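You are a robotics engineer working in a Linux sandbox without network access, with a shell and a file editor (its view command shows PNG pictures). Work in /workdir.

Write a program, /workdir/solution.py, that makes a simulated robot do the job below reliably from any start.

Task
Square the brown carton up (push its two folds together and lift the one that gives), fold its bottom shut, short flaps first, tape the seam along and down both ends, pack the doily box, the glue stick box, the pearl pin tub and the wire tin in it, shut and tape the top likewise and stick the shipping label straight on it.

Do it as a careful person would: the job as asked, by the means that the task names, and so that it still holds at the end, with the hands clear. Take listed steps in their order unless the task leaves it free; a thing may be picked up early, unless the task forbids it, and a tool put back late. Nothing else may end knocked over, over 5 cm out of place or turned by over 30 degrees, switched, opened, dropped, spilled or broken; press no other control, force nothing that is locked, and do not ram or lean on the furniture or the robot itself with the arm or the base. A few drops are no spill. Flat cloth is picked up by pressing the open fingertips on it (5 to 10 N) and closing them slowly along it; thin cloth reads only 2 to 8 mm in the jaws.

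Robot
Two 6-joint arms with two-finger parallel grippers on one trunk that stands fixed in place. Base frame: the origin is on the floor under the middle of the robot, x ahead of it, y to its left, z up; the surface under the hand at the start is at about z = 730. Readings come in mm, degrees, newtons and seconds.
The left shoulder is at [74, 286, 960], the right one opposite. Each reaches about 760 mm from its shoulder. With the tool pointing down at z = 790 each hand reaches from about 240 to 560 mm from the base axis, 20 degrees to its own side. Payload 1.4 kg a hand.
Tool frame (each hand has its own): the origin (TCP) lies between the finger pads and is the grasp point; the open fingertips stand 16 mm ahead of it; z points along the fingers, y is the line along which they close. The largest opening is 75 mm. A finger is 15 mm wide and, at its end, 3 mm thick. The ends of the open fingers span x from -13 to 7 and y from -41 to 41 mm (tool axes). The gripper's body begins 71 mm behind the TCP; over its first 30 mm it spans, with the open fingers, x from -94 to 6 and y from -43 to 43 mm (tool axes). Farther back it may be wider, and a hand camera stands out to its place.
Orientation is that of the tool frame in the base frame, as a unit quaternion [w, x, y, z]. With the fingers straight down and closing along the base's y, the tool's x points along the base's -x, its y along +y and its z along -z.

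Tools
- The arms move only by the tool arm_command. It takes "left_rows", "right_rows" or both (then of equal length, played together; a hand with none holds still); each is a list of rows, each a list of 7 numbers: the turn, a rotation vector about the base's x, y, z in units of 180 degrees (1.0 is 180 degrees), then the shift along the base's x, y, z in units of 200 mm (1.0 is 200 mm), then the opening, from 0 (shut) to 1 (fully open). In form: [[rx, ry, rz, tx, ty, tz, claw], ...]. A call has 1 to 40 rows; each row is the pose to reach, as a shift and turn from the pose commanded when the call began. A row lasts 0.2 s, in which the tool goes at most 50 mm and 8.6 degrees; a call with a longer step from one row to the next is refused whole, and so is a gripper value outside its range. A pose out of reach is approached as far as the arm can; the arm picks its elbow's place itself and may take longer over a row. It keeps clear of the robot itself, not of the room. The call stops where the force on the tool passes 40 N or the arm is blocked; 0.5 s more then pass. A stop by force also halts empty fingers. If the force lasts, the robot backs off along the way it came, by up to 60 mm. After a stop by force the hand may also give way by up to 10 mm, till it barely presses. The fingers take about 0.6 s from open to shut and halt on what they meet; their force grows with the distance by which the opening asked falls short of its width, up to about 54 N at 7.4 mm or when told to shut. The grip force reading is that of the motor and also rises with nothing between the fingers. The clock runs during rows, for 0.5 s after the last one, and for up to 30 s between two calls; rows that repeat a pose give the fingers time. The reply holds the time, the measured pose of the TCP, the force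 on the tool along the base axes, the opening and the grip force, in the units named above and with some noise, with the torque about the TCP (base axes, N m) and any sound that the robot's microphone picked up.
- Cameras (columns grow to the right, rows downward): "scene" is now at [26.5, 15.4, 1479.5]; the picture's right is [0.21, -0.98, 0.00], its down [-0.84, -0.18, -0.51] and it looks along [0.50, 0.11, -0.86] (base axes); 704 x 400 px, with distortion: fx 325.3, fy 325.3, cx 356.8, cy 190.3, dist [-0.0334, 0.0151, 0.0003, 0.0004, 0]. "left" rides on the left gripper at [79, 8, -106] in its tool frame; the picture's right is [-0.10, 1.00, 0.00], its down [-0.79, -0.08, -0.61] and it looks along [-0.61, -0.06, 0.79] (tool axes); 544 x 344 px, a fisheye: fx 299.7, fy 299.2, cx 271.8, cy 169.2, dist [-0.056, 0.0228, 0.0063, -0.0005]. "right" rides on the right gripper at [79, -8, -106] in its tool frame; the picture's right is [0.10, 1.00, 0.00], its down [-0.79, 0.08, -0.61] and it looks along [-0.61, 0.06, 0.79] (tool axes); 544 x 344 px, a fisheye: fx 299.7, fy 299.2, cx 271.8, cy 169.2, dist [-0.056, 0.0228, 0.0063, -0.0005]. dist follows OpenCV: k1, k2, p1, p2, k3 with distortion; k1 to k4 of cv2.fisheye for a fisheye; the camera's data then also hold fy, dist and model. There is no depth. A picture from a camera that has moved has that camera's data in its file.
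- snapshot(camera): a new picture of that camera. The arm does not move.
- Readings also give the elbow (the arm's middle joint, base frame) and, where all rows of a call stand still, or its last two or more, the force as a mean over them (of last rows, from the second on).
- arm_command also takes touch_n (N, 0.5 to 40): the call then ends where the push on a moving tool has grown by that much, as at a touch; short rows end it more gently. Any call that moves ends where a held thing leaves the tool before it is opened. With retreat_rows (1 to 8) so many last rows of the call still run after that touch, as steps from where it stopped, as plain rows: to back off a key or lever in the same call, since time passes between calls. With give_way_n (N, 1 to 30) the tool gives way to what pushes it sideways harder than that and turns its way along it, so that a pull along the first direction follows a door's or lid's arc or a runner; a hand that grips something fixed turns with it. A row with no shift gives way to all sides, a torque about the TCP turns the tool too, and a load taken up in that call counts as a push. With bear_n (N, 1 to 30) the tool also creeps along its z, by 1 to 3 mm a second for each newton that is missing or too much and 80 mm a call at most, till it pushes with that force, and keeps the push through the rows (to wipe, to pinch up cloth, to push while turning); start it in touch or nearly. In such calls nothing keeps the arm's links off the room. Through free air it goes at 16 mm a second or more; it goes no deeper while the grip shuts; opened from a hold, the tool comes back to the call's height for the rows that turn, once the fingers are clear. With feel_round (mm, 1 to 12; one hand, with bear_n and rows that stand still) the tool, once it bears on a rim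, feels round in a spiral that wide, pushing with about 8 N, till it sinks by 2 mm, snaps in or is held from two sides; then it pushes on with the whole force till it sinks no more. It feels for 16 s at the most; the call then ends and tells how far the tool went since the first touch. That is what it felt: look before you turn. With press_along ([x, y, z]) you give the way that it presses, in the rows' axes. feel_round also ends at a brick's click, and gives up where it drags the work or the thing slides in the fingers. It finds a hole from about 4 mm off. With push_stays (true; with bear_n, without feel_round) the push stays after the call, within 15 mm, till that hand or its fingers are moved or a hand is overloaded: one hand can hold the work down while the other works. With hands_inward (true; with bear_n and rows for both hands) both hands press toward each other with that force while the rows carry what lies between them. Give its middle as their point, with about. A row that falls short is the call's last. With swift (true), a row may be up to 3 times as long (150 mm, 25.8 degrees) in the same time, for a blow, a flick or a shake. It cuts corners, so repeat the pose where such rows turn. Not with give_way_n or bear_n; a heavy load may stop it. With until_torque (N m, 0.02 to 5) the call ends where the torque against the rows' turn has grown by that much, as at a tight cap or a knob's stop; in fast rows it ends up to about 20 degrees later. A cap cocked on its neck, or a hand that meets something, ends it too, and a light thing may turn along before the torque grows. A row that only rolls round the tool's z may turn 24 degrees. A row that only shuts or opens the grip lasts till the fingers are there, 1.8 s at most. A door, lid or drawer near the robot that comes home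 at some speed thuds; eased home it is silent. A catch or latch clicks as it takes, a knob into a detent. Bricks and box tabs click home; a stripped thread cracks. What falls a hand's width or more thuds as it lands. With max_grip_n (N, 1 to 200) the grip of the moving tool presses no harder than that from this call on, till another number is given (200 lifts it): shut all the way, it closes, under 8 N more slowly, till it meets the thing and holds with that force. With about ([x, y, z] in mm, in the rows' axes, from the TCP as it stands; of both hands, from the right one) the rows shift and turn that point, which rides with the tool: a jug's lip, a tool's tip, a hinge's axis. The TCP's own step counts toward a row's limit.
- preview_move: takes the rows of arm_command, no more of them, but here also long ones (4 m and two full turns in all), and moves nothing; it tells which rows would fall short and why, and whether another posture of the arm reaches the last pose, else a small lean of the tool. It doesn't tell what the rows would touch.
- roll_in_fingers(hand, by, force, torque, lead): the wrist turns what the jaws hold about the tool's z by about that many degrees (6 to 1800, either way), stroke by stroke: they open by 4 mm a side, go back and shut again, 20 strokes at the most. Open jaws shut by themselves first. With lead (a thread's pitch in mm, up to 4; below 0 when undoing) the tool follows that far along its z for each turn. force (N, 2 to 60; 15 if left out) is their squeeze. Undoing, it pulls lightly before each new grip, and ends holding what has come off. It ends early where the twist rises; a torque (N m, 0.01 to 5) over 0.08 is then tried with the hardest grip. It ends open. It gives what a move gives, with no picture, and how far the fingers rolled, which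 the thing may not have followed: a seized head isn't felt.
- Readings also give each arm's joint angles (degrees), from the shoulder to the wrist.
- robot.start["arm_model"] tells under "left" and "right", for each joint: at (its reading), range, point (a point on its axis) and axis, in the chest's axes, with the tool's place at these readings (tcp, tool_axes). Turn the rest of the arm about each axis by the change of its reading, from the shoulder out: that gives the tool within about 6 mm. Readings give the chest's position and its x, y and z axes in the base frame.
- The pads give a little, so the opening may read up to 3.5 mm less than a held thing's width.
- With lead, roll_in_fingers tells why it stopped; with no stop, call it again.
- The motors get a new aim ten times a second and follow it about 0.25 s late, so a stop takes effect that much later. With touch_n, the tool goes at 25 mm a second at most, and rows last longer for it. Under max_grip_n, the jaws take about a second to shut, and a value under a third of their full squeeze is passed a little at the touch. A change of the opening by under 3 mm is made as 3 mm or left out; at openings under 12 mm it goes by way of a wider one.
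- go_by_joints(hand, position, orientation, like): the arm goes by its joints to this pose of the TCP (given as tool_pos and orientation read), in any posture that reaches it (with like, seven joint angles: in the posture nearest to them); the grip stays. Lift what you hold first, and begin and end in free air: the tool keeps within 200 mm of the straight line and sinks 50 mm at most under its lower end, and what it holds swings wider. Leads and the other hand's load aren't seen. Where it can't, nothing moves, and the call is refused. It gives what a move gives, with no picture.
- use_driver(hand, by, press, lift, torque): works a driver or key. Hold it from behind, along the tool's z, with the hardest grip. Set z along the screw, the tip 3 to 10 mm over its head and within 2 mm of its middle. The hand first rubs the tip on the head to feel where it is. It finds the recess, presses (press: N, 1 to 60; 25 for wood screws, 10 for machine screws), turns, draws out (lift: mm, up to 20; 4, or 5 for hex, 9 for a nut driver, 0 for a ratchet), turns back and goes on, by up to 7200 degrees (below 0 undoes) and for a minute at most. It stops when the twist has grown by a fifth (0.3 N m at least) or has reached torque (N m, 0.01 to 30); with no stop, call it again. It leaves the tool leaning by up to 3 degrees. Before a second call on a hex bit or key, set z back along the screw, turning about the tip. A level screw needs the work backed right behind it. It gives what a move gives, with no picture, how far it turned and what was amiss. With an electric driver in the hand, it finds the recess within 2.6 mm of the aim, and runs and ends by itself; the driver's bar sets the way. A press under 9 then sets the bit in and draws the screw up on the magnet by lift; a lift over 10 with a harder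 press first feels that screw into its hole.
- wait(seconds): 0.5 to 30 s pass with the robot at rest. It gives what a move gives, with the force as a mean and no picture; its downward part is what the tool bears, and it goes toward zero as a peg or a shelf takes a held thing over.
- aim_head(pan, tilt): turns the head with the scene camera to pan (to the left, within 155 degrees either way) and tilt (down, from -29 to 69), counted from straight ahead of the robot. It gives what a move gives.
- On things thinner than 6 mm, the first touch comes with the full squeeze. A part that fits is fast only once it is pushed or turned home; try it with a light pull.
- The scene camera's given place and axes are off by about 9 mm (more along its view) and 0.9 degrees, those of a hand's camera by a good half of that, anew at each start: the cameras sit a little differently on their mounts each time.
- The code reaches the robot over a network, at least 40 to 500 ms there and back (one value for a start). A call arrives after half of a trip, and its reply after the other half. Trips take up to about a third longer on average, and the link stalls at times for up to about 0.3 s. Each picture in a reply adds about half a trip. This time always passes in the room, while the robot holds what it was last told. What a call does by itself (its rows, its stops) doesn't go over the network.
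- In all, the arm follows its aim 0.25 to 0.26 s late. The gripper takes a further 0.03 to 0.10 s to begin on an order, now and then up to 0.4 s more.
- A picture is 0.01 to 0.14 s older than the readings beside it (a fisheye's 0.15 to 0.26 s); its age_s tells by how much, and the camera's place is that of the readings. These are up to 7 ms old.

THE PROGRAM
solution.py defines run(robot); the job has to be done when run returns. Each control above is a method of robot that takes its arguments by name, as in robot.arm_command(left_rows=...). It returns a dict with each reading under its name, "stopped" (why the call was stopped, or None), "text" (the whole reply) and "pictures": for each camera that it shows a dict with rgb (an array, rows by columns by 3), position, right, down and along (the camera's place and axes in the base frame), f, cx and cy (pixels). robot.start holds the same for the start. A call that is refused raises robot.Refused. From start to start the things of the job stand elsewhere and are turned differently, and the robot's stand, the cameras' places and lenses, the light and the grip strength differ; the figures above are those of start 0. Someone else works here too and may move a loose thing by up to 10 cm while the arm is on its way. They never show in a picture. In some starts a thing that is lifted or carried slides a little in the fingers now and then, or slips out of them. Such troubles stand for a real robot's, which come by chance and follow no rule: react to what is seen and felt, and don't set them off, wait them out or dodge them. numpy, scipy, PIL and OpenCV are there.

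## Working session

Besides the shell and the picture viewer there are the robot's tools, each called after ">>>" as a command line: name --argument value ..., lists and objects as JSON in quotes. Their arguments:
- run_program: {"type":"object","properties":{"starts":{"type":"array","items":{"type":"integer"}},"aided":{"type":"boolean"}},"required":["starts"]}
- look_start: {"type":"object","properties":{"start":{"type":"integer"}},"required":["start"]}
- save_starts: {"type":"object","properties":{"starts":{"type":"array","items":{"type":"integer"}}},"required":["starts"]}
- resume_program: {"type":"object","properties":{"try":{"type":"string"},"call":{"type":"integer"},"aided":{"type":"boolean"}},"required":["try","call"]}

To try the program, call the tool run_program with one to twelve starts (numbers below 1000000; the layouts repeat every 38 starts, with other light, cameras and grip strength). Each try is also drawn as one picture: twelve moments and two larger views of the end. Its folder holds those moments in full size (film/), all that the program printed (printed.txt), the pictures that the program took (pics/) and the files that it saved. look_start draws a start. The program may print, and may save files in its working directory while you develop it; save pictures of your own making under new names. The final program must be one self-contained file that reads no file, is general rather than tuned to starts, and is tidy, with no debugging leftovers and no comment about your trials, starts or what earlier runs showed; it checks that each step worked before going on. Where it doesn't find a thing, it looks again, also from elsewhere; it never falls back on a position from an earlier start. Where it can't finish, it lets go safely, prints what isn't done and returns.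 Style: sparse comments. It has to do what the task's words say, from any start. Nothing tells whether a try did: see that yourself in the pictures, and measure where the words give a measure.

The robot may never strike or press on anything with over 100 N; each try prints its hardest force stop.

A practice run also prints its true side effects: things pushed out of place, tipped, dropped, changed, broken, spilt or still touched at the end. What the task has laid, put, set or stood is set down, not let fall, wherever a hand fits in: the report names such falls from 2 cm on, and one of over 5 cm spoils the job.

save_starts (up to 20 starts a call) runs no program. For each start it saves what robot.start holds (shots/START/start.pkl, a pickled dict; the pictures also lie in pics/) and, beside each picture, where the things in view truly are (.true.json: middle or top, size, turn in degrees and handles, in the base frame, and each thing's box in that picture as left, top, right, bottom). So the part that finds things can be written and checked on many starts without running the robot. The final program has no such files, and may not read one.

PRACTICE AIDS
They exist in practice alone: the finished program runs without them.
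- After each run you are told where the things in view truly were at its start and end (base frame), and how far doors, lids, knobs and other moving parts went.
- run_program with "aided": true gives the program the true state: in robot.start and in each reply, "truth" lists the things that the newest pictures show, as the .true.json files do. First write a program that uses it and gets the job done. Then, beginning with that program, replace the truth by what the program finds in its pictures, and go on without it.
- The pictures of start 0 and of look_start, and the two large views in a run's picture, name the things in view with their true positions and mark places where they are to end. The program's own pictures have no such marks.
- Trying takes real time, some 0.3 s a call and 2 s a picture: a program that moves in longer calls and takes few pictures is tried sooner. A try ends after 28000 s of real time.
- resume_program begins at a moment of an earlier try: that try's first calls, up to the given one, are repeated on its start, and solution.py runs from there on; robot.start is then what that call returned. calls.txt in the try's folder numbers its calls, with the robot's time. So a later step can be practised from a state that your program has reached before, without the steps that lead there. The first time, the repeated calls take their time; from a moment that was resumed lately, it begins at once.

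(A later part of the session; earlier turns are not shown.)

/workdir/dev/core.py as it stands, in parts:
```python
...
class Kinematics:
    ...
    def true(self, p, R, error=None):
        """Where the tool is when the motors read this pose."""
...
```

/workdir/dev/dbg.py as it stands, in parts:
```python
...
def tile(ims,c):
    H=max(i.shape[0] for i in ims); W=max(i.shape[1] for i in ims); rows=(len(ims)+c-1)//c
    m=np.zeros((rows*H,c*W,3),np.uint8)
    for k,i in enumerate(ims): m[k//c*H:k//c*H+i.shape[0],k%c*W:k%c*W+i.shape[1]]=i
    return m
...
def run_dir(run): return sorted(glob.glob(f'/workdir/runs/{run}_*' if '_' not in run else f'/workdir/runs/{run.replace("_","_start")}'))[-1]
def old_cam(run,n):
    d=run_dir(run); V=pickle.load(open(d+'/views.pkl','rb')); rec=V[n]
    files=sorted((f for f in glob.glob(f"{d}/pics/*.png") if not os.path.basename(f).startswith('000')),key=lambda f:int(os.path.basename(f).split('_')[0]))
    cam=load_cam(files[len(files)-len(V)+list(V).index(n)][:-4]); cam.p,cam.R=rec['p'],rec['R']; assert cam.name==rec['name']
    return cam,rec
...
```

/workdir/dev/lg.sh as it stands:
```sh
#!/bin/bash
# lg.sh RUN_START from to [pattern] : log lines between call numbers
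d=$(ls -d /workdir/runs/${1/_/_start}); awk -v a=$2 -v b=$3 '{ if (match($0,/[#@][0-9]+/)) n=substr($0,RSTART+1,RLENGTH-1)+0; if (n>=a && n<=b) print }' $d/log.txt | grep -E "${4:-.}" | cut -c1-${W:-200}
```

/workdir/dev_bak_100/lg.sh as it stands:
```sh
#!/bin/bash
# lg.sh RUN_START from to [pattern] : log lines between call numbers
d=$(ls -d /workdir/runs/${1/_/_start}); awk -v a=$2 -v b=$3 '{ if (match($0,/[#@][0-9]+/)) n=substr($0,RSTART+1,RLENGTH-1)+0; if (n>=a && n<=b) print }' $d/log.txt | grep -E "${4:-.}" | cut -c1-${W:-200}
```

>>> run_program --starts '[6,8,9,11,12,13]' --aided true

```text
start 6: the program ran to its end; ended at 639 s after 323 calls; force stops 0; side effects: none; picture: runs/101_start6/film.png
truly, at the start (base frame, mm): brown carton middle [428.0, -118.0, 732.0], turned -79.0 degrees; doily box middle [341.0, 159.0, 746.0], turned 22.0 degrees; brown carton inside top [389.0, -125.0, 803.0], turned -79.0 degrees; glue stick box middle [407.0, 292.0, 741.0], turned -25.0 degrees; pearl pin tub middle [703.0, -320.0, 747.0], turned -118.0 degrees; wire tin middle [748.0, -397.0, 743.0], turned -61.0 degrees; shipping label middle [580.0, 295.0, 805.0], turned -113.0 degrees; brown carton back bottom flap middle [375.0, -271.0, 741.0], turned to 0.0 degrees (shut 90.0, open 0.0); brown carton back wall middle [455.0, -255.0, 741.0], turned to 178.0 degrees (shut 90.0, open 0.0); brown carton back top flap middle [535.0, -239.0, 741.0], turned to 0.0 degrees (shut 90.0, open 0.0); brown carton front bottom flap middle [348.0, -134.0, 732.0], turned to 0.0 degrees (shut 90.0, open 0.0); brown carton left bottom flap middle [346.0, -103.0, 738.0], turned to 0.0 degrees (shut 90.0, open 0.0); brown carton left wall middle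 [422.0, -88.0, 738.0], turned to 2.0 degrees (shut 90.0, open 0.0); teal tape gun middle [497.0, -482.0, 759.0], turned 16.0 degrees; brown carton front top flap middle [507.0, -102.0, 732.0], turned to 0.0 degrees (shut 90.0, open 0.0); brown carton left top flap middle [498.0, -73.0, 738.0], turned to 0.0 degrees (shut 90.0, open 0.0)
truly, at the end (base frame, mm): brown carton middle [420.0, 39.0, 777.0], turned -48.0 degrees; doily box middle [251.0, 186.0, 746.0], turned -17.0 degrees; brown carton inside top [367.0, -9.0, 738.0], turned -48.0 degrees; glue stick box middle [395.0, 18.0, 748.0], turned -45.0 degrees; pearl pin tub middle [485.0, -266.0, 747.0], turned -158.0 degrees; wire tin middle [449.0, -305.0, 743.0], turned -54.0 degrees; shipping label middle [580.0, 295.0, 805.0], turned -113.0 degrees; doily ruffle middle [285.0, 504.0, 769.0], turned 31.0 degrees; doily ruffle middle [202.0, 488.0, 769.0], turned -16.0 degrees; ribbon bow middle [390.0, 524.0, 762.0], turned 101.0 degrees; doily ruffle middle [268.0, 588.0, 769.0], turned -110.0 degrees; doily ruffle middle [186.0, 572.0, 769.0], turned -157.0 degrees; pick board middle [277.0, 546.0, 743.0], turned -79.0 degrees; doily ruffle middle [351.0, 604.0, 769.0], turned -63.0 degrees; teal tape gun middle [477.0, -460.0, 759.0], turned 55.0 degrees; brown carton left top flap middle [300.0, 65.0, 855.0], turned to -1.4 degrees (shut 90.0, open 0.0)
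truly, parts that move: brown carton back bottom flap turns from 90 (shut) to 0 (open) degrees: 0 at the start, -1.2 to 90.3 on the way, 90.1 at the end; brown carton back wall turns from 90 (shut) to 0 (open) degrees: 178 at the start, 45 to 178 on the way, 92.7 at the end; brown carton back top flap turns from 90 (shut) to 0 (open) degrees: 0 at the start, -1.5 to 1.5 on the way, 1.2 at the end; brown carton front bottom flap turns from 90 (shut) to 0 (open) degrees: 0 at the start, 0 to 90.4 on the way, 90.2 at the end; brown carton left bottom flap turns from 90 (shut) to 0 (open) degrees: 0 at the start, -5.3 to 98 on the way, 89.8 at the end; brown carton left wall turns from 90 (shut) to 0 (open) degrees: 2 at the start, 2 to 135 on the way, 87.3 at the end; brown carton front top flap turns from 90 (shut) to 0 (open) degrees: 0 at the start, -1.3 to 4.7 on the way, 1.1 at the end; brown carton left top flap turns from 90 (shut) to 0 (open) degrees: 0 at the start, -2.7 to 0 on the way, -1.4 at the end
  #148 shut:251<shut_flaps:142  L [371.9   8.2 924.1] F[ 0.3 -0.7  2.5] o0.0 R [321.4 -68.1 878.1] F[-0.2  1.9  2.3] o71.8  stopped in row 3 (right hand): the held thing left the tool; the commanded pose is now the measured one 
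@248 taped [1.0, 1.0, 1.0] 0.3s
!! #294 Upset the doily box has moved confirm:121<take:43
  #308 stow:149<pack:212  L [267.3 199.4 793.5] F[-0.2  0.4 -2.9] o39.4  stopped in row 1 (left hand): the held thing left the tool; the commanded pose is now the measured one 
!! #308 Upset stopped in row 1 (left hand): the held thing left the tool; the commanded pose is now the measured one stow:149<pack:212
!! #323 Stuck the doily box can't be taken from above pack:210<attempt:14
STUCK in 8 packing the doily box c[420, 39, 777] y-48 t90 bbf=90 fbf=90 lbf=90 lw=87 rbf=90 | glue -5,39,18 y3 t0

start 8: the program ran to its end; ended at 983 s after 540 calls; force stops 0; side effects: none; picture: runs/101_start8/film.png
truly, at the start (base frame, mm): brown carton middle [356.0, -30.0, 732.0], turned -43.0 degrees; doily box middle [326.0, 211.0, 746.0], turned 2.0 degrees; brown carton inside top [329.0, -58.0, 803.0], turned -43.0 degrees; glue stick box middle [340.0, 405.0, 741.0], turned -35.0 degrees; pearl pin tub middle [587.0, -252.0, 747.0], turned -64.0 degrees; wire tin middle [712.0, -293.0, 743.0], turned 35.0 degrees; shipping label middle [474.0, 318.0, 805.0], turned -86.0 degrees; brown carton left top flap middle [387.0, 47.0, 738.0], turned to 0.0 degrees (shut 90.0, open 0.0); teal tape gun middle [430.0, -409.0, 759.0], turned 22.0 degrees; brown carton left wall middle [334.0, -9.0, 738.0], turned to 2.0 degrees (shut 90.0, open 0.0); brown carton front top flap middle [412.0, 30.0, 732.0], turned to 0.0 degrees (shut 90.0, open 0.0); brown carton left bottom flap middle [281.0, -65.0, 738.0], turned to 0.0 degrees (shut 90.0, open 0.0); brown carton front bottom flap middle [300.0, -89.0, 732.0], turned to 0.0 degrees (shut 90.0, open 0.0); label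 feeder middle [500.0, 320.0, 767.0], turned -86.0 degrees; brown carton back bottom flap middle [402.0, -185.0, 741.0], turned to 0.0 degrees (shut 90.0, open 0.0); brown carton right bottom flap middle [427.0, -203.0, 734.0], turned to -0.0 degrees (shut 90.0, open 0.0)
truly, at the end (base frame, mm): brown carton middle [485.0, -10.0, 777.0], turned -50.0 degrees; shipping label middle [415.0, -77.0, 825.0], turned -137.0 degrees; doily ruffle middle [214.0, 574.0, 769.0], turned 31.0 degrees; ribbon bow middle [320.0, 595.0, 762.0], turned 101.0 degrees; teal tape gun middle [427.0, -411.0, 759.0], turned 22.0 degrees; doily ruffle middle [132.0, 558.0, 769.0], turned -16.0 degrees; label feeder middle [500.0, 320.0, 767.0], turned -86.0 degrees; pick board middle [206.0, 617.0, 743.0], turned -79.0 degrees; doily ruffle middle [198.0, 659.0, 769.0], turned -110.0 degrees; doily ruffle middle [280.0, 675.0, 769.0], turned -63.0 degrees; brown carton back wall middle [380.0, -108.0, 777.0], turned to 92.7 degrees (shut 90.0, open 0.0); brown carton back top flap middle [407.0, -85.0, 823.0], turned to 90.1 degrees (shut 90.0, open 0.0); brown carton right top flap middle [474.0, -110.0, 819.0], turned to 89.8 degrees (shut 90.0, open 0.0); brown carton right wall middle [498.0, -137.0, 777.0], turned to 87.3 degrees (shut 90.0, open 0.0)
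truly, parts that move: brown carton left top flap turns from 90 (shut) to 0 (open) degrees: 0 at the start, -4.8 to 101.8 on the way, 89.8 at the end; brown carton left wall turns from 90 (shut) to 0 (open) degrees: 2 at the start, 2 to 135 on the way, 87.3 at the end; brown carton front top flap turns from 90 (shut) to 0 (open) degrees: 0 at the start, -2 to 90.3 on the way, 90.1 at the end; brown carton left bottom flap turns from 90 (shut) to 0 (open) degrees: 0 at the start, -5.6 to 96.9 on the way, 89.7 at the end; brown carton front bottom flap turns from 90 (shut) to 0 (open) degrees: 0 at the start, -0.1 to 90.5 on the way, 90 at the end; brown carton back bottom flap turns from 90 (shut) to 0 (open) degrees: 0 at the start, -1.6 to 90.4 on the way, 90 at the end; brown carton right bottom flap turns from 90 (shut) to 0 (open) degrees: -0 at the start, -0 to 162.9 on the way, 89.7 at the end; brown carton back top flap turns from 90 (shut) to 0 (open) degrees: 0 at the start, -1.5 to 90.4 on the way, 90.1 at the end
  #143 fold:188<shut:249  L [399.5  25.1 961.1] F[1.4 2.5 1. ] o0.0 R [330.1 -55.7 883.7] F[-1.4 -2.6  2.2] o71.9  stopped in row 10 (right hand): the held thing left the tool; the commanded pose is now the measured one 
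  #148 shut:251<shut_flaps:142  L [375.7   6.2 921.7] F[-0.2  1.   2.8] o0.0 R [322.5 -63.9 886.5] F[1.2 0.4 2.3] o71.9  stopped in row 3 (right hand): the held thing left the tool; the commanded pose is now the measured one 
@246 taped [1.0, 1.0, 1.0] 0.3s
  #281 stow:153<pack:212 {'touch_n': 8} L [381.6   4.1 762.4] F[ 0.2 -2.4  3.8] o39.3   {'the left forearm leant on something, up to 8 N': ''}
  #282 stow:157<pack:212 {'max_grip_n': 200} L [384.    1.7 761.1] F[-0.2 -1.   3.6] o48.3   {'the left forearm leant on something, up to 8 N': ''}
  #283 stow:159<pack:212  L [360.5 -15.6 948.5] F[-1.9  1.8 -1.6] o48.3   {'the left forearm leant on something, up to 6 N': ''}
!! #292 Upset the doily box has moved confirm:121<take:43
@491 taped [1.0, 1.0, 1.0] 0.3s
@540 label_seen [0.16, 1.0] 0.1s
== done call 540 t983 c[485, -10, 777] y-50 t90 bbf=90 btf=90 fbf=90 ftf=90 lbf=90 ltf=90 lw=87 rbf=90 rtf=90 | doily -37,-19,23 y7 t0 | glue -22,42,18 y8 t3 | pearl 7,-1,56 y85 t0 | wire -52,-9,52 y8 t0 | shipping 3,-25,95 y-87 t0

start 9: the program ran to its end; ended at 927 s after 481 calls; force stops 0; side effects: none; picture: runs/101_start9/film.png
truly, at the start (base frame, mm): brown carton middle [330.0, -93.0, 732.0], turned -61.0 degrees; doily box middle [431.0, 116.0, 746.0], turned -151.0 degrees; brown carton inside top [296.0, -113.0, 803.0], turned -61.0 degrees; glue stick box middle [339.0, 202.0, 741.0], turned 131.0 degrees; pearl pin tub middle [576.0, -238.0, 747.0], turned -53.0 degrees; wire tin middle [581.0, -337.0, 743.0], turned -138.0 degrees; shipping label middle [546.0, 307.0, 805.0], turned -126.0 degrees; doily ruffle middle [214.0, 504.0, 769.0], turned 31.0 degrees; ribbon bow middle [320.0, 524.0, 762.0], turned 101.0 degrees; doily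 ruffle middle [132.0, 488.0, 769.0], turned -16.0 degrees; doily ruffle middle [280.0, 604.0, 769.0], turned -63.0 degrees; doily ruffle middle [198.0, 588.0, 769.0], turned -110.0 degrees; pick board middle [206.0, 546.0, 743.0], turned -79.0 degrees; doily ruffle middle [115.0, 572.0, 769.0], turned -157.0 degrees; teal tape gun middle [436.0, -485.0, 759.0], turned 21.0 degrees; brown carton right bottom flap middle [345.0, -280.0, 734.0], turned to -0.0 degrees (shut 90.0, open 0.0)
truly, at the end (base frame, mm): shipping label middle [417.0, -76.0, 826.0], turned -141.0 degrees; doily ruffle middle [214.0, 504.0, 769.0], turned 31.0 degrees; ribbon bow middle [320.0, 524.0, 762.0], turned 101.0 degrees; doily ruffle middle [132.0, 488.0, 769.0], turned -16.0 degrees; doily ruffle middle [280.0, 604.0, 769.0], turned -63.0 degrees; doily ruffle middle [198.0, 588.0, 769.0], turned -110.0 degrees; teal tape gun middle [432.0, -489.0, 759.0], turned 21.0 degrees; pick board middle [206.0, 546.0, 743.0], turned -79.0 degrees; label feeder middle [568.0, 293.0, 767.0], turned -127.0 degrees; brown carton back wall middle [376.0, -108.0, 777.0], turned to 92.7 degrees (shut 90.0, open 0.0); brown carton back top flap middle [403.0, -85.0, 823.0], turned to 90.1 degrees (shut 90.0, open 0.0); brown carton right top flap middle [470.0, -111.0, 818.0], turned to 91.1 degrees (shut 90.0, open 0.0); brown carton right wall middle [495.0, -137.0, 777.0], turned to 87.3 degrees (shut 90.0, open 0.0)
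truly, parts that move: brown carton right bottom flap turns from 90 (shut) to 0 (open) degrees: -0 at the start, -0 to 160.4 on the way, 89.7 at the end; brown carton left top flap turns from 90 (shut) to 0 (open) degrees: 0 at the start, -5.9 to 95.3 on the way, 89.8 at the end; brown carton left wall turns from 90 (shut) to 0 (open) degrees: 2 at the start, 2 to 135 on the way, 87.3 at the end; brown carton front top flap turns from 90 (shut) to 0 (open) degrees: 0 at the start, -5.6 to 90.4 on the way, 90.2 at the end; brown carton left bottom flap turns from 90 (shut) to 0 (open) degrees: 0 at the start, -6 to 93.8 on the way, 89.7 at the end; brown carton front bottom flap turns from 90 (shut) to 0 (open) degrees: 0 at the start, 0 to 90.4 on the way, 90 at the end; brown carton back top flap turns from 90 (shut) to 0 (open) degrees: 0 at the start, -2 to 90.4 on the way, 90.1 at the end; brown carton back bottom flap turns from 90 (shut) to 0 (open) degrees: 0 at the start, -1.9 to 90.3 on the way, 90 at the end
  #161 shut:251<shut_flaps:142  L [381.9  13.2 921.5] F[ 1.4 -1.3  2.1] o0.0 R [321.2 -64.6 887.5] F[0.9 1.1 0.9] o72.0  stopped in row 3 (right hand): the held thing left the tool; the commanded pose is now the measured one 
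@236 taped [1.0, 1.0, 1.0] 0.3s
@436 taped [1.0, 1.0, 1.0] 0.3s
@481 label_seen [-0.62, 1.0] 0.1s
== done call 481 t926 c[486, -6, 777] y-47 t90 bbf=90 btf=90 fbf=90 ftf=90 lbf=90 ltf=90 lw=87 rbf=90 rtf=91 | doily -20,-17,22 y3 t3 | glue -14,42,18 y3 t0 | pearl 9,-12,54 y32 t3 | wire -52,-13,53 y-42 t3 | shipping 1,-27,96 y86 t0

start 11: the program ran to its end; ended at 1043 s after 549 calls; force stops 0; side effects: none; picture: runs/101_start11/film.png
truly, at the start (base frame, mm): brown carton middle [304.0, 9.0, 732.0], turned -79.0 degrees; doily box middle [423.0, 225.0, 746.0], turned -44.0 degrees; brown carton inside top [265.0, 1.0, 803.0], turned -79.0 degrees; glue stick box middle [331.0, 340.0, 741.0], turned 8.0 degrees; pearl pin tub middle [543.0, -206.0, 747.0], turned 149.0 degrees; wire tin middle [677.0, -305.0, 743.0], turned -165.0 degrees; shipping label middle [479.0, 343.0, 805.0], turned -90.0 degrees; doily ruffle middle [214.0, 574.0, 769.0], turned 31.0 degrees; doily ruffle middle [132.0, 558.0, 769.0], turned -16.0 degrees; ribbon bow middle [320.0, 595.0, 762.0], turned 101.0 degrees; doily ruffle middle [198.0, 659.0, 769.0], turned -110.0 degrees; teal tape gun middle [436.0, -415.0, 759.0], turned 21.0 degrees; doily ruffle middle [280.0, 675.0, 769.0], turned -63.0 degrees; pick board middle [206.0, 617.0, 743.0], turned -79.0 degrees; doily ruffle middle [115.0, 643.0, 769.0], turned -157.0 degrees; brown carton right bottom flap middle [260.0, -173.0, 734.0], turned to -0.0 degrees (shut 90.0, open 0.0)
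truly, at the end (base frame, mm): brown carton middle [472.0, -5.0, 777.0], turned -49.0 degrees; shipping label middle [400.0, -66.0, 826.0], turned -137.0 degrees; doily ruffle middle [214.0, 574.0, 769.0], turned 31.0 degrees; ribbon bow middle [320.0, 595.0, 762.0], turned 101.0 degrees; doily ruffle middle [132.0, 558.0, 769.0], turned -16.0 degrees; teal tape gun middle [428.0, -417.0, 759.0], turned 23.0 degrees; label feeder middle [505.0, 343.0, 767.0], turned -90.0 degrees; pick board middle [206.0, 617.0, 743.0], turned -79.0 degrees; doily ruffle middle [198.0, 659.0, 769.0], turned -110.0 degrees; doily ruffle middle [280.0, 675.0, 769.0], turned -63.0 degrees; brown carton back wall middle [368.0, -103.0, 777.0], turned to 92.7 degrees (shut 90.0, open 0.0); brown carton back top flap middle [395.0, -80.0, 823.0], turned to 90.1 degrees (shut 90.0, open 0.0); brown carton right top flap middle [462.0, -105.0, 819.0], turned to 89.9 degrees (shut 90.0, open 0.0); brown carton right wall middle [487.0, -131.0, 777.0], turned to 87.3 degrees (shut 90.0, open 0.0); brown carton left wall middle [353.0, 23.0, 777.0], turned to 87.3 degrees (shut 90.0, open 0.0)
truly, parts that move: brown carton right bottom flap turns from 90 (shut) to 0 (open) degrees: -0 at the start, -0 to 159.2 on the way, 89.7 at the end; brown carton left top flap turns from 90 (shut) to 0 (open) degrees: 0 at the start, -6.3 to 97.2 on the way, 89.9 at the end; brown carton left wall turns from 90 (shut) to 0 (open) degrees: 2 at the start, 2 to 135 on the way, 87.3 at the end; brown carton front top flap turns from 90 (shut) to 0 (open) degrees: 0 at the start, -3.7 to 90.3 on the way, 90.2 at the end; brown carton left bottom flap turns from 90 (shut) to 0 (open) degrees: 0 at the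 start, -5.7 to 96.7 on the way, 89.7 at the end; brown carton front bottom flap turns from 90 (shut) to 0 (open) degrees: 0 at the start, 0 to 90.4 on the way, 90 at the end; brown carton back top flap turns from 90 (shut) to 0 (open) degrees: 0 at the start, -2.6 to 90.3 on the way, 90.1 at the end; brown carton back wall turns from 90 (shut) to 0 (open) degrees: 178 at the start, 45 to 178 on the way, 92.7 at the end
@298 taped [1.0, 1.0, 1.0] 0.3s
@496 taped [1.0, 1.0, 1.0] 0.3s
@549 label_seen [-5.47, 1.0] 0.1s
== done call 549 t1042 c[472, -5, 777] y-49 t90 bbf=90 btf=90 fbf=90 ftf=90 lbf=90 ltf=90 lw=87 rbf=90 rtf=90 | doily -18,-9,23 y5 t0 | glue 2,51,18 y8 t0 | pearl 2,0,56 y70 t0 | wire -55,-6,52 y-8 t0 | shipping -5,-23,96 y-88 t0

start 12: the program ran to its end; ended at 444 s after 235 calls; force stops 0; side effects: none; picture: runs/101_start12/film.png
truly, at the start (base frame, mm): brown carton middle [352.0, -94.0, 732.0], turned -71.0 degrees; doily box middle [457.0, 192.0, 746.0], turned 98.0 degrees; brown carton inside top [315.0, -108.0, 803.0], turned -71.0 degrees; glue stick box middle [370.0, 343.0, 741.0], turned -96.0 degrees; pearl pin tub middle [611.0, -205.0, 747.0], turned -66.0 degrees; wire tin middle [634.0, -303.0, 743.0], turned -72.0 degrees; shipping label middle [537.0, 329.0, 805.0], turned -108.0 degrees; brown carton left top flap middle [415.0, -41.0, 738.0], turned to 0.0 degrees (shut 90.0, open 0.0); teal tape gun middle [435.0, -413.0, 759.0], turned 18.0 degrees; label feeder middle [562.0, 321.0, 767.0], turned -108.0 degrees; brown carton left wall middle [342.0, -66.0, 738.0], turned to 2.0 degrees (shut 90.0, open 0.0); brown carton front top flap middle [429.0, -68.0, 732.0], turned to 0.0 degrees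 (shut 90.0, open 0.0); brown carton back bottom flap middle [321.0, -253.0, 741.0], turned to 0.0 degrees (shut 90.0, open 0.0); brown carton left bottom flap middle [269.0, -92.0, 738.0], turned to 0.0 degrees (shut 90.0, open 0.0); brown carton front bottom flap middle [275.0, -121.0, 732.0], turned to 0.0 degrees (shut 90.0, open 0.0); brown carton back wall middle [398.0, -227.0, 741.0], turned to 178.0 degrees (shut 90.0, open 0.0)
truly, at the end (base frame, mm): brown carton middle [345.0, -107.0, 846.0], turned -47.0 degrees; doily box middle [286.0, 238.0, 746.0], turned 165.0 degrees; brown carton inside top [398.0, -58.0, 886.0], turned -47.0 degrees; glue stick box middle [370.0, 343.0, 741.0], turned -96.0 degrees; pearl pin tub middle [489.0, -270.0, 747.0], turned -73.0 degrees; wire tin middle [390.0, -302.0, 743.0], turned -73.0 degrees; shipping label middle [537.0, 329.0, 805.0], turned -108.0 degrees; doily ruffle middle [214.0, 574.0, 769.0], turned 31.0 degrees; ribbon bow middle [320.0, 595.0, 762.0], turned 101.0 degrees; doily ruffle middle [132.0, 558.0, 769.0], turned -16.0 degrees; label feeder middle [562.0, 321.0, 767.0], turned -108.0 degrees; brown carton front bottom flap middle [366.0, -88.0, 914.0], turned to 52.4 degrees (shut 90.0, open 0.0); doily ruffle middle [280.0, 675.0, 769.0], turned -63.0 degrees; doily ruffle middle [198.0, 659.0, 769.0], turned -110.0 degrees; pick board middle [206.0, 617.0, 743.0], turned -79.0 degrees; brown carton right bottom flap middle [446.0, -108.0, 888.0], turned to 90.0 degrees (shut 90.0, open 0.0)
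truly, parts that move: brown carton left top flap turns from 90 (shut) to 0 (open) degrees: 0 at the start, 0 to 0 on the way, 0 at the end; brown carton left wall turns from 90 (shut) to 0 (open) degrees: 2 at the start, 2 to 135 on the way, 87.4 at the end; brown carton front top flap turns from 90 (shut) to 0 (open) degrees: 0 at the start, -5.5 to 1.1 on the way, 1 at the end; brown carton back bottom flap turns from 90 (shut) to 0 (open) degrees: 0 at the start, -1.3 to 90.3 on the way, 49 at the end; brown carton left bottom flap turns from 90 (shut) to 0 (open) degrees: 0 at the start, -5.7 to 104 on the way, 88.6 at the end; brown carton front bottom flap turns from 90 (shut) to 0 (open) degrees: 0 at the start, 0 to 90.4 on the way, 52.4 at the end; brown carton back wall turns from 90 (shut) to 0 (open) degrees: 178 at the start, 45 to 178 on the way, 92.6 at the end; brown carton back top flap turns from 90 (shut) to 0 (open) degrees: 0 at the start, -0.1 to 5.9 on the way, -0.1 at the end
  #208 HEARD thud tape:125<tape_seam:165
  #208 tape:125<tape_seam:165  R [ 577.6 -214.2 1086.4] F[-0.8  0.4 -0.9] o0.0  stopped in row 28 (right hand): the held thing left the tool; the commanded pose is now the measured one 
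!! #208 Upset stopped in row 28 (right hand): the held thing left the tool; the commanded pose is now the measured one tape:125<tape_seam:165
!! #222 Upset out of reach take_gun:59<tape_seam:164
!! #227 Upset out of reach take_gun:59<tape_seam:164
!! #232 Upset out of reach take_gun:59<tape_seam:164
!! #235 Stuck out of reach attempt:18
STUCK in 5 taping the bottom c[345, -107, 846] y-47 t90 bbf=49 fbf=52 lbf=89 lw=87 rbf=90

start 13: the program ran to its end; ended at 723 s after 353 calls; force stops 0; side effects: none; picture: runs/101_start13/film.png
truly, at the start (base frame, mm): brown carton middle [412.0, -67.0, 732.0], turned -62.0 degrees; doily box middle [299.0, 249.0, 746.0], turned -45.0 degrees; brown carton inside top [377.0, -85.0, 803.0], turned -62.0 degrees; glue stick box middle [485.0, 130.0, 741.0], turned -23.0 degrees; pearl pin tub middle [684.0, -189.0, 747.0], turned -91.0 degrees; wire tin middle [700.0, -291.0, 743.0], turned -65.0 degrees; shipping label middle [604.0, 332.0, 805.0], turned -95.0 degrees; doily ruffle middle [285.0, 574.0, 769.0], turned 31.0 degrees; ribbon bow middle [390.0, 595.0, 762.0], turned 101.0 degrees; doily ruffle middle [202.0, 558.0, 769.0], turned -16.0 degrees; brown carton back bottom flap middle [404.0, -228.0, 741.0], turned to 0.0 degrees (shut 90.0, open 0.0); doily ruffle middle [268.0, 659.0, 769.0], turned -110.0 degrees; doily ruffle middle [351.0, 675.0, 769.0], turned -63.0 degrees; brown carton front bottom flap middle [340.0, -104.0, 732.0], turned to 0.0 degrees (shut 90.0, open 0.0); brown carton left bottom flap middle [329.0, -76.0, 738.0], turned to 0.0 degrees (shut 90.0, open 0.0); pick board middle [277.0, 617.0, 743.0], turned -79.0 degrees
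truly, at the end (base frame, mm): brown carton middle [408.0, 38.0, 777.0], turned -46.0 degrees; doily box middle [318.0, 163.0, 746.0], turned -77.0 degrees; brown carton inside top [356.0, -12.0, 738.0], turned -46.0 degrees; glue stick box middle [377.0, 27.0, 748.0], turned -45.0 degrees; pearl pin tub middle [475.0, -258.0, 747.0], turned -95.0 degrees; wire tin middle [412.0, -322.0, 743.0], turned -69.0 degrees; shipping label middle [604.0, 332.0, 805.0], turned -95.0 degrees; doily ruffle middle [285.0, 574.0, 769.0], turned 31.0 degrees; doily ruffle middle [202.0, 558.0, 769.0], turned -16.0 degrees; ribbon bow middle [390.0, 595.0, 762.0], turned 101.0 degrees; doily ruffle middle [268.0, 659.0, 769.0], turned -110.0 degrees; doily ruffle middle [186.0, 643.0, 769.0], turned -157.0 degrees; pick board middle [277.0, 617.0, 743.0], turned -79.0 degrees; doily ruffle middle [351.0, 675.0, 769.0], turned -63.0 degrees; teal tape gun middle [531.0, -410.0, 759.0], turned 60.0 degrees; brown carton left top flap middle [287.0, 59.0, 855.0], turned to 0.0 degrees (shut 90.0, open 0.0)
truly, parts that move: brown carton back bottom flap turns from 90 (shut) to 0 (open) degrees: 0 at the start, -1.4 to 90.3 on the way, 90 at the end; brown carton front bottom flap turns from 90 (shut) to 0 (open) degrees: 0 at the start, 0 to 90.4 on the way, 90.1 at the end; brown carton left bottom flap turns from 90 (shut) to 0 (open) degrees: 0 at the start, -5.6 to 94.6 on the way, 89.8 at the end; brown carton left top flap turns from 90 (shut) to 0 (open) degrees: 0 at the start, 0 to 0 on the way, 0 at the end; brown carton left wall turns from 90 (shut) to 0 (open) degrees: 2 at the start, 2 to 135 on the way, 87.2 at the end; brown carton front top flap turns from 90 (shut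) to 0 (open) degrees: 0 at the start, -1.3 to 1.7 on the way, 0.2 at the end; brown carton back top flap turns from 90 (shut) to 0 (open) degrees: 0 at the start, -2.2 to 1.8 on the way, 1.2 at the end; brown carton back wall turns from 90 (shut) to 0 (open) degrees: 178 at the start, 45 to 178 on the way, 92.8 at the end
  #150 shut:251<shut_flaps:142  L [381.3  18.9 914.7] F[0.1 0.6 0.8] o0.0 R [326.6 -56.3 894.4] F[-1.2  0.3  1.6] o71.5  stopped in row 3 (right hand): the held thing left the tool; the commanded pose is now the measured one 
@250 taped [1.0, 1.0, 1.0] 0.3s
  #302 stow:149<pack:212  L [319.7 228.9 955.7] F[-1.4  0.6 -1. ] o44.2  stopped in row 7 (left hand): the held thing left the tool; the commanded pose is now the measured one 
!! #302 Upset stopped in row 7 (left hand): the held thing left the tool; the commanded pose is now the measured one stow:149<pack:212
!! #353 Stuck the doily box can't be taken from above pack:210<attempt:14
STUCK in 8 packing the doily box c[408, 38, 777] y-46 t90 bbf=90 fbf=90 lbf=90 lw=87 rbf=90 | glue -17,42,18 y1 t0
```

```bash
cd /workdir/dev; W=210 ./lg.sh 101_6 286 323 | grep -v "^  ?" | head -60
```

```text
  #286 packed:164<pack:213  L [340.    4.7 950. ] F[-3.5  1.3 -0.7] o74.9   
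  #287 view:36<packed:165 {'seconds': 0.5} L [339.9   4.6 950.2] F[ 0.  -0.3 -1. ] o74.9 R [ 272.4 -434.4  998.2] F[-0.2  0.7  0. ] o0.0   
@288 packed True 0.1s
  #289 home:75<pack:214  L [ 294.5  402.8 1009.7] F[-0.1 -1.2 -1.4] o74.9   
== 8 packing the doily box call 289 t593 | c[420, 39, 777] y-48 t90 bbf=90 fbf=90 lbf=90 lw=87 rbf=90 | glue -5,39,18 y3 t0
@290 carton [373.9  -9.3] -47.7 skew 92.0 [ 0.5  2.  -0.2  4.5] agree 0.86 err [4.9 2.2] 0.3 -0.7 | c[420, 39, 777] y-48 t90 bbf=90 fbf=90 lbf=90 lw=87 rbf=90 0.2s
@291 locate doily box worth 0.97 [300.7 239.9 165.7] err [-0.3  2.9] -0.3 0.1s
  #292 take:42<pack:211  L [332.5 219.3 813.2] F[ 0.7 -1.1  0.4] o74.9   
  #293 view:36<confirm:112 {'seconds': 0.5} L [332.2 219.4 812.6] F[-0.7  0.5  1.4] o74.9 R [ 272.4 -434.4  998.2] F[-0.5  0.  -0.3] o0.0   
!! #294 Upset the doily box has moved confirm:121<take:43
@294 confirm doily box the doily box has moved err [60.7 21.9] 0.7
  #295 withdraw:35<attempt:17 {'max_grip_n': 200} L [340.8 212.4 817.7] F[-0.2 -0.2  0.4] o74.9 R [ 273.5 -435.6 1000.2] F[-1.4  0.  -0.3] o12.1   
  #296 withdraw:36<attempt:17  L [340.2 210.7 870.9] F[-0.1  0.3 -0.6] o74.9 R [ 273.5 -435.6 1000.2] F[-0.1  0.2  0.8] o12.1   
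  #297 home:75<withdraw:38  L [ 293.4  400.6 1009.4] F[0.5 1.2 0.8] o74.9   
@298 carton [373.2  -9.2] -47.2 skew 92.3 [3.5 0.5 2.2 4. ] agree 0.85 err [4.2 2.3] 0.8 -0.4 | c[420, 39, 777] y-48 t90 bbf=90 fbf=90 lbf=90 lw=87 rbf=90 0.2s
@299 locate doily box worth 0.97 [240.5 220.7 166.4] err [0.5 2.7] 1.4 0.1s
  #300 take:42<pack:211  L [269.7 199.7 811.2] F[-0.4 -0.5  1.1] o74.9   
  #301 view:36<confirm:112 {'seconds': 0.5} L [269.5 199.7 811.2] F[0.  0.  1.6] o74.9 R [ 273.5 -434.9 1000.1] F[-0.7 -1.  -0.2] o12.1   
@302 confirm doily box  err [-1.2  2.7] 0.6
  #303 take:47<pack:211 {'touch_n': 12} L [261.5 204.1 766.8] F[ 0.  -1.2  1. ] o74.9   
  #304 take:48<pack:211 {'touch_n': 12} L [258.5 206.4 762.3] F[ 0.1 -0.2 -0.1] o74.9   
  #305 take:51<pack:211 {'max_grip_n': 7} L [258.6 206.4 761.9] F[ 0.4 -0.8 -0.9] o53.8   
  #306 take:52<pack:211 {'max_grip_n': 18} L [258.5 206.3 761.8] F[ 0.3 -0.9  0.6] o53.0   
  #307 take:58<pack:211  L [268.3 199.1 790.2] F[ 1.  -1.6 -1.7] o51.1   
  #308 stow:149<pack:212  L [267.3 199.4 793.5] F[-0.2  0.4 -2.9] o39.4  stopped in row 1 (left hand): the held thing left the tool; the commanded pose is now the measured one 
!! #308 Upset stopped in row 1 (left hand): the held thing left the tool; the commanded pose is now the measured one stow:149<pack:212
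  #309 withdraw:28<attempt:17  L [258.1 205.6 787.3] F[-2.5  0.8  0.6] o21.1   
  #310 set_down:108<withdraw:29  L [258.3 205.9 777.8] F[-0.6  0.4  1.8] o0.8   
  #311 set_down:109<withdraw:29 {'touch_n': 6} L [258.1 205.7 777.8] F[ 1.6 -1.1  2.6] o0.8  stopped in row 2 (left hand): touch [line] 
  #312 set_down:110<withdraw:29 {'max_grip_n': 200} L [258.  206.5 777.7] F[-0.3  0.9  3.3] o74.5   
  #313 set_down:113<withdraw:29  L [258.7 204.9 897.8] F[-0.3  0.4 -0.8] o74.5   
  #314 withdraw:35<attempt:17 {'max_grip_n': 200} L [257.8 204.6 899.3] F[-0.1 -0.7 -0.1] o74.5 R [ 275.1 -435.8 1002.2] F[-1.1  0.  -0.8] o24.2   
  #315 withdraw:36<attempt:17  L [259.  204.1 953.4] F[-1.  -0.5 -1.6] o74.5 R [ 275.1 -435.8 1002.2] F[ 0.2  0.6 -2. ] o24.2   
  #316 home:75<withdraw:38  L [ 285.   406.7 1006.2] F[-1.9 -1.9 -1.5] o74.5   
@317 carton [374.1  -9.7] -47.2 skew 92.4 [0.2 2.5 1.  4.5] agree 0.86 err [5.1 1.8] 0.8 -0.3 | c[420, 39, 777] y-48 t90 bbf=90 fbf=90 lbf=90 lw=87 rbf=90 0.2s
@318 locate doily box worth 0.98 [249.8 188.1 162.5] err [-1.2  2.1] -0.5 0.1s
@319 locate doily box worth 0.98 [249.9 188.1 162.5] err [-1.1  2.1] -0.5 0.1s
@320 locate doily box worth 0.98 [249.8 188.2 162.7] err [-1.2  2.2] -0.3 0.0s
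@321 locate doily box worth 0.98 [250.  187.9 162.7] err [-1.   1.9] -0.3 0.1s
@322 locate doily box worth 0.98 [249.8 187.9 162.3] err [-1.2  1.9] -0.7 0.1s
@323 locate doily box worth 0.98 [250.2 188.  163.1] err [-0.8  2. ] 0.1 0.1s
!! #323 Stuck the doily box can't be taken from above pack:210<attempt:14
STUCK in 8 packing the doily box c[420, 39, 777] y-48 t90 bbf=90 fbf=90 lbf=90 lw=87 rbf=90 | glue -5,39,18 y3 t0
```

```bash
cd /workdir/dev; W=210 ./lg.sh 101_13 290 353 | grep -v "^  ?" | grep -v "home:\|wait" | head -60; W=210 ./lg.sh 101_12 198 222 | grep -v "^  ?"
```

```text
@290 packed True 0.1s
== 8 packing the doily box call 291 t597 | c[405, 49, 777] y-46 t90 bbf=90 fbf=90 lbf=90 lw=87 rbf=90 | glue -17,42,18 y0 t0
@292 carton [362.6   0.8] -45.8 skew 91.8 [ 1.2  1.  -1.   4. ] agree 0.84 err [6.7 4.1] 0.2 -1.0 | c[405, 49, 777] y-46 t90 bbf=90 fbf=90 lbf=90 lw=87 rbf=90 0.1s
@293 locate doily box worth 0.97 [300.5 253.  134.8] err [1.5 4. ] -0.2 0.1s
  #294 take:42<pack:211  L [315.8 229.3 808.5] F[0.3 0.1 1. ] o75.0   
  #295 view:36<confirm:112 {'seconds': 0.5} L [315.7 229.4 808.5] F[ 0.3 -0.2  0.7] o75.0 R [ 270.3 -443.6  995.8] F[ 0.4 -0.5 -0.5] o0.0   
@296 confirm doily box  err [1.1 4.2] 0.2
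  #297 take:47<pack:211 {'touch_n': 12} L [317.7 235.6 761.9] F[ 0.1 -0.7  0.5] o75.0   
  #298 take:48<pack:211 {'touch_n': 12} L [314.3 236.4 761.5] F[ 0.2 -0.2 -0.2] o75.0   
  #299 take:51<pack:211 {'max_grip_n': 7} L [314.5 236.7 761.7] F[-0.2 -0.4  2.1] o53.2   
  #300 take:52<pack:211 {'max_grip_n': 18} L [314.6 236.7 761.8] F[-0.2 -0.3  0.9] o52.8   
  #301 take:58<pack:211  L [317.6 231.3 784.9] F[ 0.2  0.  -1.6] o52.8   
  #302 stow:149<pack:212  L [319.7 228.9 955.7] F[-1.4  0.6 -1. ] o44.2  stopped in row 7 (left hand): the held thing left the tool; the commanded pose is now the measured one 
!! #302 Upset stopped in row 7 (left hand): the held thing left the tool; the commanded pose is now the measured one stow:149<pack:212
  #303 withdraw:28<attempt:17  L [313.3 238.4 786.1] F[-1.1  0.4  1.2] o11.2   
  #304 set_down:108<withdraw:29  L [314.3 238.3 776.7] F[-0.7  0.9  1.6] o0.0   
  #305 set_down:109<withdraw:29 {'touch_n': 6} L [314.2 238.2 776.4] F[ 1.  -0.9  2.5] o0.0  stopped in row 2 (left hand): touch [line] 
  #306 set_down:110<withdraw:29 {'max_grip_n': 200} L [314.3 239.1 776.4] F[0.8 0.5 2.1] o74.6   
  #307 set_down:113<withdraw:29  L [315.4 237.3 897. ] F[ 0.   0.2 -1.3] o74.6   
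  #308 withdraw:35<attempt:17 {'max_grip_n': 200} L [315.4 237.8 897.5] F[ 0.1 -0.4 -1. ] o74.6 R [ 271.3 -446.   992.5] F[ 0.7 -0.6  0.7] o12.1   
  #309 withdraw:36<attempt:17  L [314.7 240.2 950.9] F[-0.9 -0.7 -1.4] o74.6 R [ 271.3 -446.   992.4] F[ 0.4 -0.4  0.2] o12.1   
@311 carton [364.4 -10.1] -45.3 skew 92.8 [4.  0.8 0.  4. ] agree 0.84 err [5.5 4.2] 0.7 0.0 | c[408, 38, 777] y-46 t90 bbf=90 fbf=90 lbf=90 lw=87 rbf=90 0.2s
@312 locate doily box worth 0.97 [318.9 162.7 -77.5] err [1.9 2.7] -0.5 0.1s
@313 locate doily box worth 0.97 [319.5 162.4 -77.7] err [2.5 2.4] -0.7 0.1s
  #314 take:42<relocate:125  L [315.7 164.3 804.9] F[-0.3  0.5  1. ] o74.6   
  #315 view:36<confirm:112 {'seconds': 0.5} L [315.5 164.4 804.8] F[0.6 0.3 0.3] o74.6 R [ 271.1 -446.4  992.4] F[-0.3 -0.9 -0.8] o12.1   
@316 confirm doily box  err [1.9 0.5] -0.7
  #317 take:47<relocate:125 {'touch_n': 12} L [316.4 164.  759.9] F[ 0.  -0.3 -0.3] o74.6   
  #318 take:51<relocate:125 {'max_grip_n': 7} L [316.8 164.2 759.4] F[ 0.8 -0.6 -0.5] o53.5   
  #319 take:52<relocate:125 {'max_grip_n': 18} L [316.8 164.1 759.4] F[0.1 0.5 0.3] o52.8   
  #320 take:58<relocate:125  L [315.8 164.3 783.2] F[ 0.3  0.1 -1.6] o52.8   
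@320 spot None 4.9s
  #321 set_down:108<relocate:127  L [314.2 164.2 774.7] F[0.4 0.4 0.8] o52.8   
  #322 set_down:109<relocate:127 {'touch_n': 6} L [314.1 163.9 758.9] F[ 1.2 -0.7  1.1] o52.8  stopped in row 5 (left hand): touch [line] 
  #323 set_down:110<relocate:127 {'max_grip_n': 200} L [315.1 164.4 759.2] F[-1.7 -0.1  0.7] o74.8   
  #324 set_down:113<relocate:127  L [315.7 165.8 880.7] F[ 0.3 -0.7 -2.2] o74.8   
@326 locate doily box worth 0.97 [318.3 163.2 -77.3] err [2.3 2.2] 0.7 0.1s
@327 locate doily box worth 0.97 [318.2 163.  -77.7] err [2.2 2. ] 0.3 0.1s
  #328 take:42<relocate:125  L [316.  166.5 805.6] F[ 0.3 -0.1  0.8] o74.8   
  #329 view:36<confirm:112 {'seconds': 0.5} L [315.9 166.5 805.5] F[-0.6  0.2  0.9] o74.8 R [ 270.9 -446.1  992.3] F[ 0.4 -1.2  0.2] o12.1   
@330 confirm doily box  err [2.  1.2] 0.8
  #331 take:47<relocate:125 {'touch_n': 12} L [315.6 165.3 760. ] F[-0.5 -0.6  1.6] o74.8   
  #332 take:51<relocate:125 {'max_grip_n': 7} L [315.7 164.8 759.6] F[ 1.  -0.4  0.1] o53.5   
  #333 take:52<relocate:125 {'max_grip_n': 18} L [315.8 165.3 759.6] F[ 1.2 -0.8 -0.4] o52.8   
  #334 take:58<relocate:125  L [315.4 164.7 785.3] F[ 0.3 -0.3 -1.6] o52.8   
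@334 spot None 5.0s
  #335 set_down:108<relocate:127  L [314.9 166.2 776.3] F[0.4 0.7 1.3] o52.8   
  #336 set_down:109<relocate:127 {'touch_n': 6} L [315.4 165.2 759.3] F[0.2 0.1 2.3] o52.8  stopped in row 5 (left hand): touch [line] 
  #337 set_down:110<relocate:127 {'max_grip_n': 200} L [315.5 165.2 759.4] F[0.3 0.3 0.1] o74.8   
  #338 set_down:113<relocate:127  L [314.8 161.9 879.3] F[ 0.4  0.2 -1.3] o74.8   
@340 locate doily box worth 0.97 [319.7 163.7 -78.1] err [2.7 1.7] -1.1 0.1s
@341 locate doily box worth 0.97 [319.6 163.9 -77.9] err [2.6 1.9] -0.9 0.1s
  #342 take:42<relocate:125  L [313.7 166.5 805.3] F[0.7 0.3 1.2] o74.8   
  #343 view:36<confirm:112 {'seconds': 0.5} L [313.8 166.8 805.4] F[ 0.6 -0.4  0.3] o74.8 R [ 270.6 -445.5  992.4] F[1.  0.2 0.3] o12.1   
@344 confirm doily box  err [2.4 1.1] -0.9
  #345 take:47<relocate:125 {'touch_n': 12} L [318.3 167.3 759.3] F[-0.9  0.2  0.4] o74.8   
  #346 take:51<relocate:125 {'max_grip_n': 7} L [318.8 167.  759.3] F[ 0.1 -0.1  0.2] o53.7   
  #347 take:52<relocate:125 {'max_grip_n': 18} L [318.8 166.9 759.3] F[-0.1 -0.3 -0.2] o52.8   
  #348 take:58<relocate:125  L [318.4 167.3 783.5] F[ 0.7  0.  -1.6] o52.8   
@348 spot None 4.9s
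  #198 take_gun:62<tape_seam:164 {'touch_n': 15} R [ 452.  -485.1  761.5] F[ 0.  -0.2  1.4] o55.9   
  #199 take_gun:63<tape_seam:164 {'touch_n': 15} R [ 451.6 -486.4  760.5] F[-1.6  1.4  1.1] o55.9   
  #200 take_gun:66<tape_seam:164 {'max_grip_n': 200} R [ 452.  -486.5  760.6] F[-1.8  1.7  0.9] o21.8   
  #201 take_gun:74<tape_seam:164  R [ 452.6 -480.3  833.4] F[ 0.6 -0.7 -5.4] o21.8   
  #202 tape:119<tape_seam:165  R [ 450.4 -478.7  904.4] F[-0.6  0.3 -4.6] o21.8   
  #203 tape:120<tape_seam:165  L [ 371.6  -22.2 1044.1] F[-1.7  2.8 -0.9] o55.9   
@204 expect [ 0.2  0.  -0.1] c[365, -112, 846] y-46 t90 bbf=50 fbf=53 lbf=89 lw=87 rbf=90
  #205 tape:122<tape_seam:165  L [370.3 -22.9 975. ] F[-0.3  1.2  0.4] o55.9   
  #206 tape:123<tape_seam:165  L [364.2 -16.8 911.3] F[-1.1  1.3 17.6] o55.0   
  #207 bear:59<tape:124 {'seconds': 0.5} L [364.2 -16.7 911.2] F[-1.8  2.2 18.6] o55.0 R [ 450.7 -479.1  905.6] F[-0.8  0.3 -4.2] o21.8   
  #208 HEARD thud tape:125<tape_seam:165
  #208 tape:125<tape_seam:165  R [ 577.6 -214.2 1086.4] F[-0.8  0.4 -0.9] o0.0  stopped in row 28 (right hand): the held thing left the tool; the commanded pose is now the measured one 
!! #208 Upset stopped in row 28 (right hand): the held thing left the tool; the commanded pose is now the measured one tape:125<tape_seam:165
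  #209 withdraw:35<attempt:17 {'max_grip_n': 200} L [395.8 -44.7 941.6] F[-0.3  0.3  0.6] o68.4 R [ 577.7 -214.5 1085.9] F[-0.6 -0.1  0.4] o12.1   
  #210 withdraw:36<attempt:17  L [383.6 -33.5 988.7] F[-1.1  0.3 -1.4] o68.2 R [ 577.7 -214.5 1086. ] F[-0.3 -0.1 -0.6] o12.1   
  #211 home:75<withdraw:38  L [ 303.8  388.5 1029.4] F[-0.4 -0.2 -1.6] o68.2 R [ 265.4 -449.8 1001. ] F[ 0.1 -0.3 -1.1] o12.1   
@212 carton [438.  -77.2] -44.8 skew 85.4 [90.  90.  55.  58.5] agree 0.76 err [2.3 3.2] 1.2 -2.2 | c[382, -128, 846] y-46 t90 bbf=53 fbf=53 lbf=89 lw=88 rbf=90 0.1s
  #213 go:263<carry:269  L [ 365.6   -6.5 1060.2] F[-0.2  0.   1. ] o0.0 R [ 528.9 -182.9 1037.7] F[-4.3  0.9 -2.4] o0.0   
@214 expect [ 0.8 -0.4  0.9] c[382, -128, 846] y-46 t90 bbf=53 fbf=53 lbf=89 lw=88 rbf=90
  #215 go:263<carry:271  L [375.3 -22.5 905.9] F[-2.5  4.  11.5] o0.0 R [ 524.5 -175.1  869.2] F[ 0.2 -0.5  0.5] o0.0   
  #216 go:263<carry:272  L [386.5 -34.5 903.5] F[-11.4  11.7  11. ] o0.0 R [ 518.1 -166.7  867. ] F[ 9.6 -8.9  0.4] o0.0   
  #217 go:263<carry:273  L [360.4 -13.1 903.4] F[-6.5  7.1  7.2] o0.0 R [ 487.3 -146.6  868.1] F[ 13.4 -10.7  -1.9] o0.0   
  #218 go:263<carry:274  L [347.9  -0.3 903.2] F[ 1.6 -1.   5.3] o0.0 R [ 490.4 -156.7  869.2] F[-1.4  1.   0.8] o0.0   
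  #219 go:263<carry:275  L [ 334.4   14.9 1058.9] F[-1.1  1.4 -2.4] o0.0 R [ 497.7 -161.2 1039.2] F[-2.8  0.5 -1.9] o0.0   
  #220 home:75<standing:76  L [ 307.7  387.1 1033.2] F[-0.6 -0.1 -0.3] o0.0 R [ 267.8 -453.4  999.6] F[1.8 0.1 1.6] o0.0   
@221 carton [403.5 -57.7] -45.7 skew 85.1 [90. 90. 57. 74.] agree 0.74 err [3.9 2.8] 1.3 -2.3 | c[345, -107, 846] y-47 t90 bbf=49 fbf=52 lbf=89 lw=87 rbf=90 0.2s
@222 locate tape gun worth 0.76 [ 762.  -341.   162.8] err [301.  85.] -79.2 (old) 0.5s
!! #222 Upset out of reach take_gun:59<tape_seam:164
```

```bash
cd /workdir/dev; ls -d ../runs/*_start5 | tail -3; grep -n "locate tape gun" ../runs/09[789]_start5/log.txt | tail -8 | cut -c1-150; python3 - <<'EOF'
from dbg import *
V=pickle.load(open(run_dir('101_12')+'/views.pkl','rb'))
print([ (n,v['name'],v['truth'].get('teal tape gun')) for n,v in V.items() if n>208][:6])
EOF
ls ../shots | head -50 | tr '\n' ' '; ls ../shots/3/pics
```

```text
../runs/096_start5
../runs/097_start5
284:@254 locate tape gun worth 0.32 [ 534.4 -246.   -94.7] err [ 291.4 -234. ] 19.3 (old) 0.3s
285:@256 locate tape gun worth 0.31 [ 582.5 -276.8  179. ] err [ 339.5 -264.8] -67.0 (old) 0.2s
288:@259 locate tape gun worth 0.36 [ 513.6 -307.1    0.4] err [ 270.6 -295.1] -65.6 (old) 0.2s
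291:@262 locate tape gun worth 0.00 [0. 0. 0.] err [-243.   12.] -66.0 (old) 0.0s
294:@265 locate tape gun worth 0.37 [ 577.8 -285.4 -175.4] err [ 334.8 -273.4] -61.4 (old) 0.1s
298:@269 locate tape gun worth 0.00 [0. 0. 0.] err [-243.   12.] -66.0 (old) 0.0s
301:@272 locate tape gun worth 0.00 [0. 0. 0.] err [-243.   12.] -66.0 (old) 0.0s
304:@275 locate tape gun worth 0.00 [0. 0. 0.] err [-243.   12.] -66.0 (old) 0.0s
[(212, 'scene', None), (214, 'scene', None), (221, 'scene', None), (222, 'scene', None), (226, 'scene', None), (227, 'scene', None)]
0 1 10 11 12 13 14 15 16 17 18 19 2 20 21 22 23 24 25 26 27 28 29 3 30 31 32 33 34 35 36 37 4 5 6 7 8 9 000_left.json
000_left.png
000_left.true.json
000_right.json
000_right.png
000_right.true.json
000_scene.json
000_scene.png
000_scene.true.json
```

```bash
cd /workdir/dev; python3 - <<'EOF'
from dbg import *
ims=[old_cam('101_12',222)[0].rgb[...,::-1], old_cam('097_5',254)[0].rgb[...,::-1], cv2.imread('../shots/3/pics/000_scene.png'), cv2.imread('../shots/14/pics/000_scene.png')]
cv2.imwrite('/workdir/tmp/a.png',tile(ims,2))
for s in (3,14):
    for t in json.load(open(f'../shots/{s}/pics/000_scene.true.json')):
        if not t['name'].startswith('brown carton ') and 'ruffle' not in t['name']: print(s,t['name'],t.get('centre'),t.get('yaw'),t.get('size') if 'gun' in t['name'] else '')
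EOF
grep -n -A3 "HEARD.*thud" ../runs/097_start5/log.txt | cut -c1-220; ls ../runs/101_start12; cat ../runs/101_start12/printed.txt | tail -3
```

```text
266:  #238 HEARD thud tape:143<tape_seam:164
267-  #238 tape:143<tape_seam:164  R [ 310.    50.9 1155.7] F[0.9 2.  2. ] o0.0  stopped in row 5 (right hand): the held thing left the tool; the commanded pose is now the measured one 
268-!! #238 Upset stopped in row 5 (right hand): the held thing left the tool; the commanded pose is now the measured one tape:143<tape_seam:164
269-  #239 withdraw:35<attempt:17 {'max_grip_n': 200} L [ 286.   387.9 1007.4] F[ 0.7  0.  -0.1] o11.8 R [ 310.4   50.6 1155.6] F[-0.7 -0.3  0.3] o11.8   
calls.txt
ck_0.pkl
ck_1.pkl
ck_2.pkl
ck_3.pkl
ck_4.pkl
ck_5.pkl
film
film.png
log.txt
pics
printed.txt
solution.py
views.pkl
!! #232 Upset out of reach take_gun:59<tape_seam:164
!! #235 Stuck out of reach attempt:18
STUCK in 5 taping the bottom c[345, -107, 846] y-47 t90 bbf=49 fbf=52 lbf=89 lw=87 rbf=90Traceback (most recent call last):
  File "<stdin>", line 6, in <module>
TypeError: string indices must be integers, not 'str'
```

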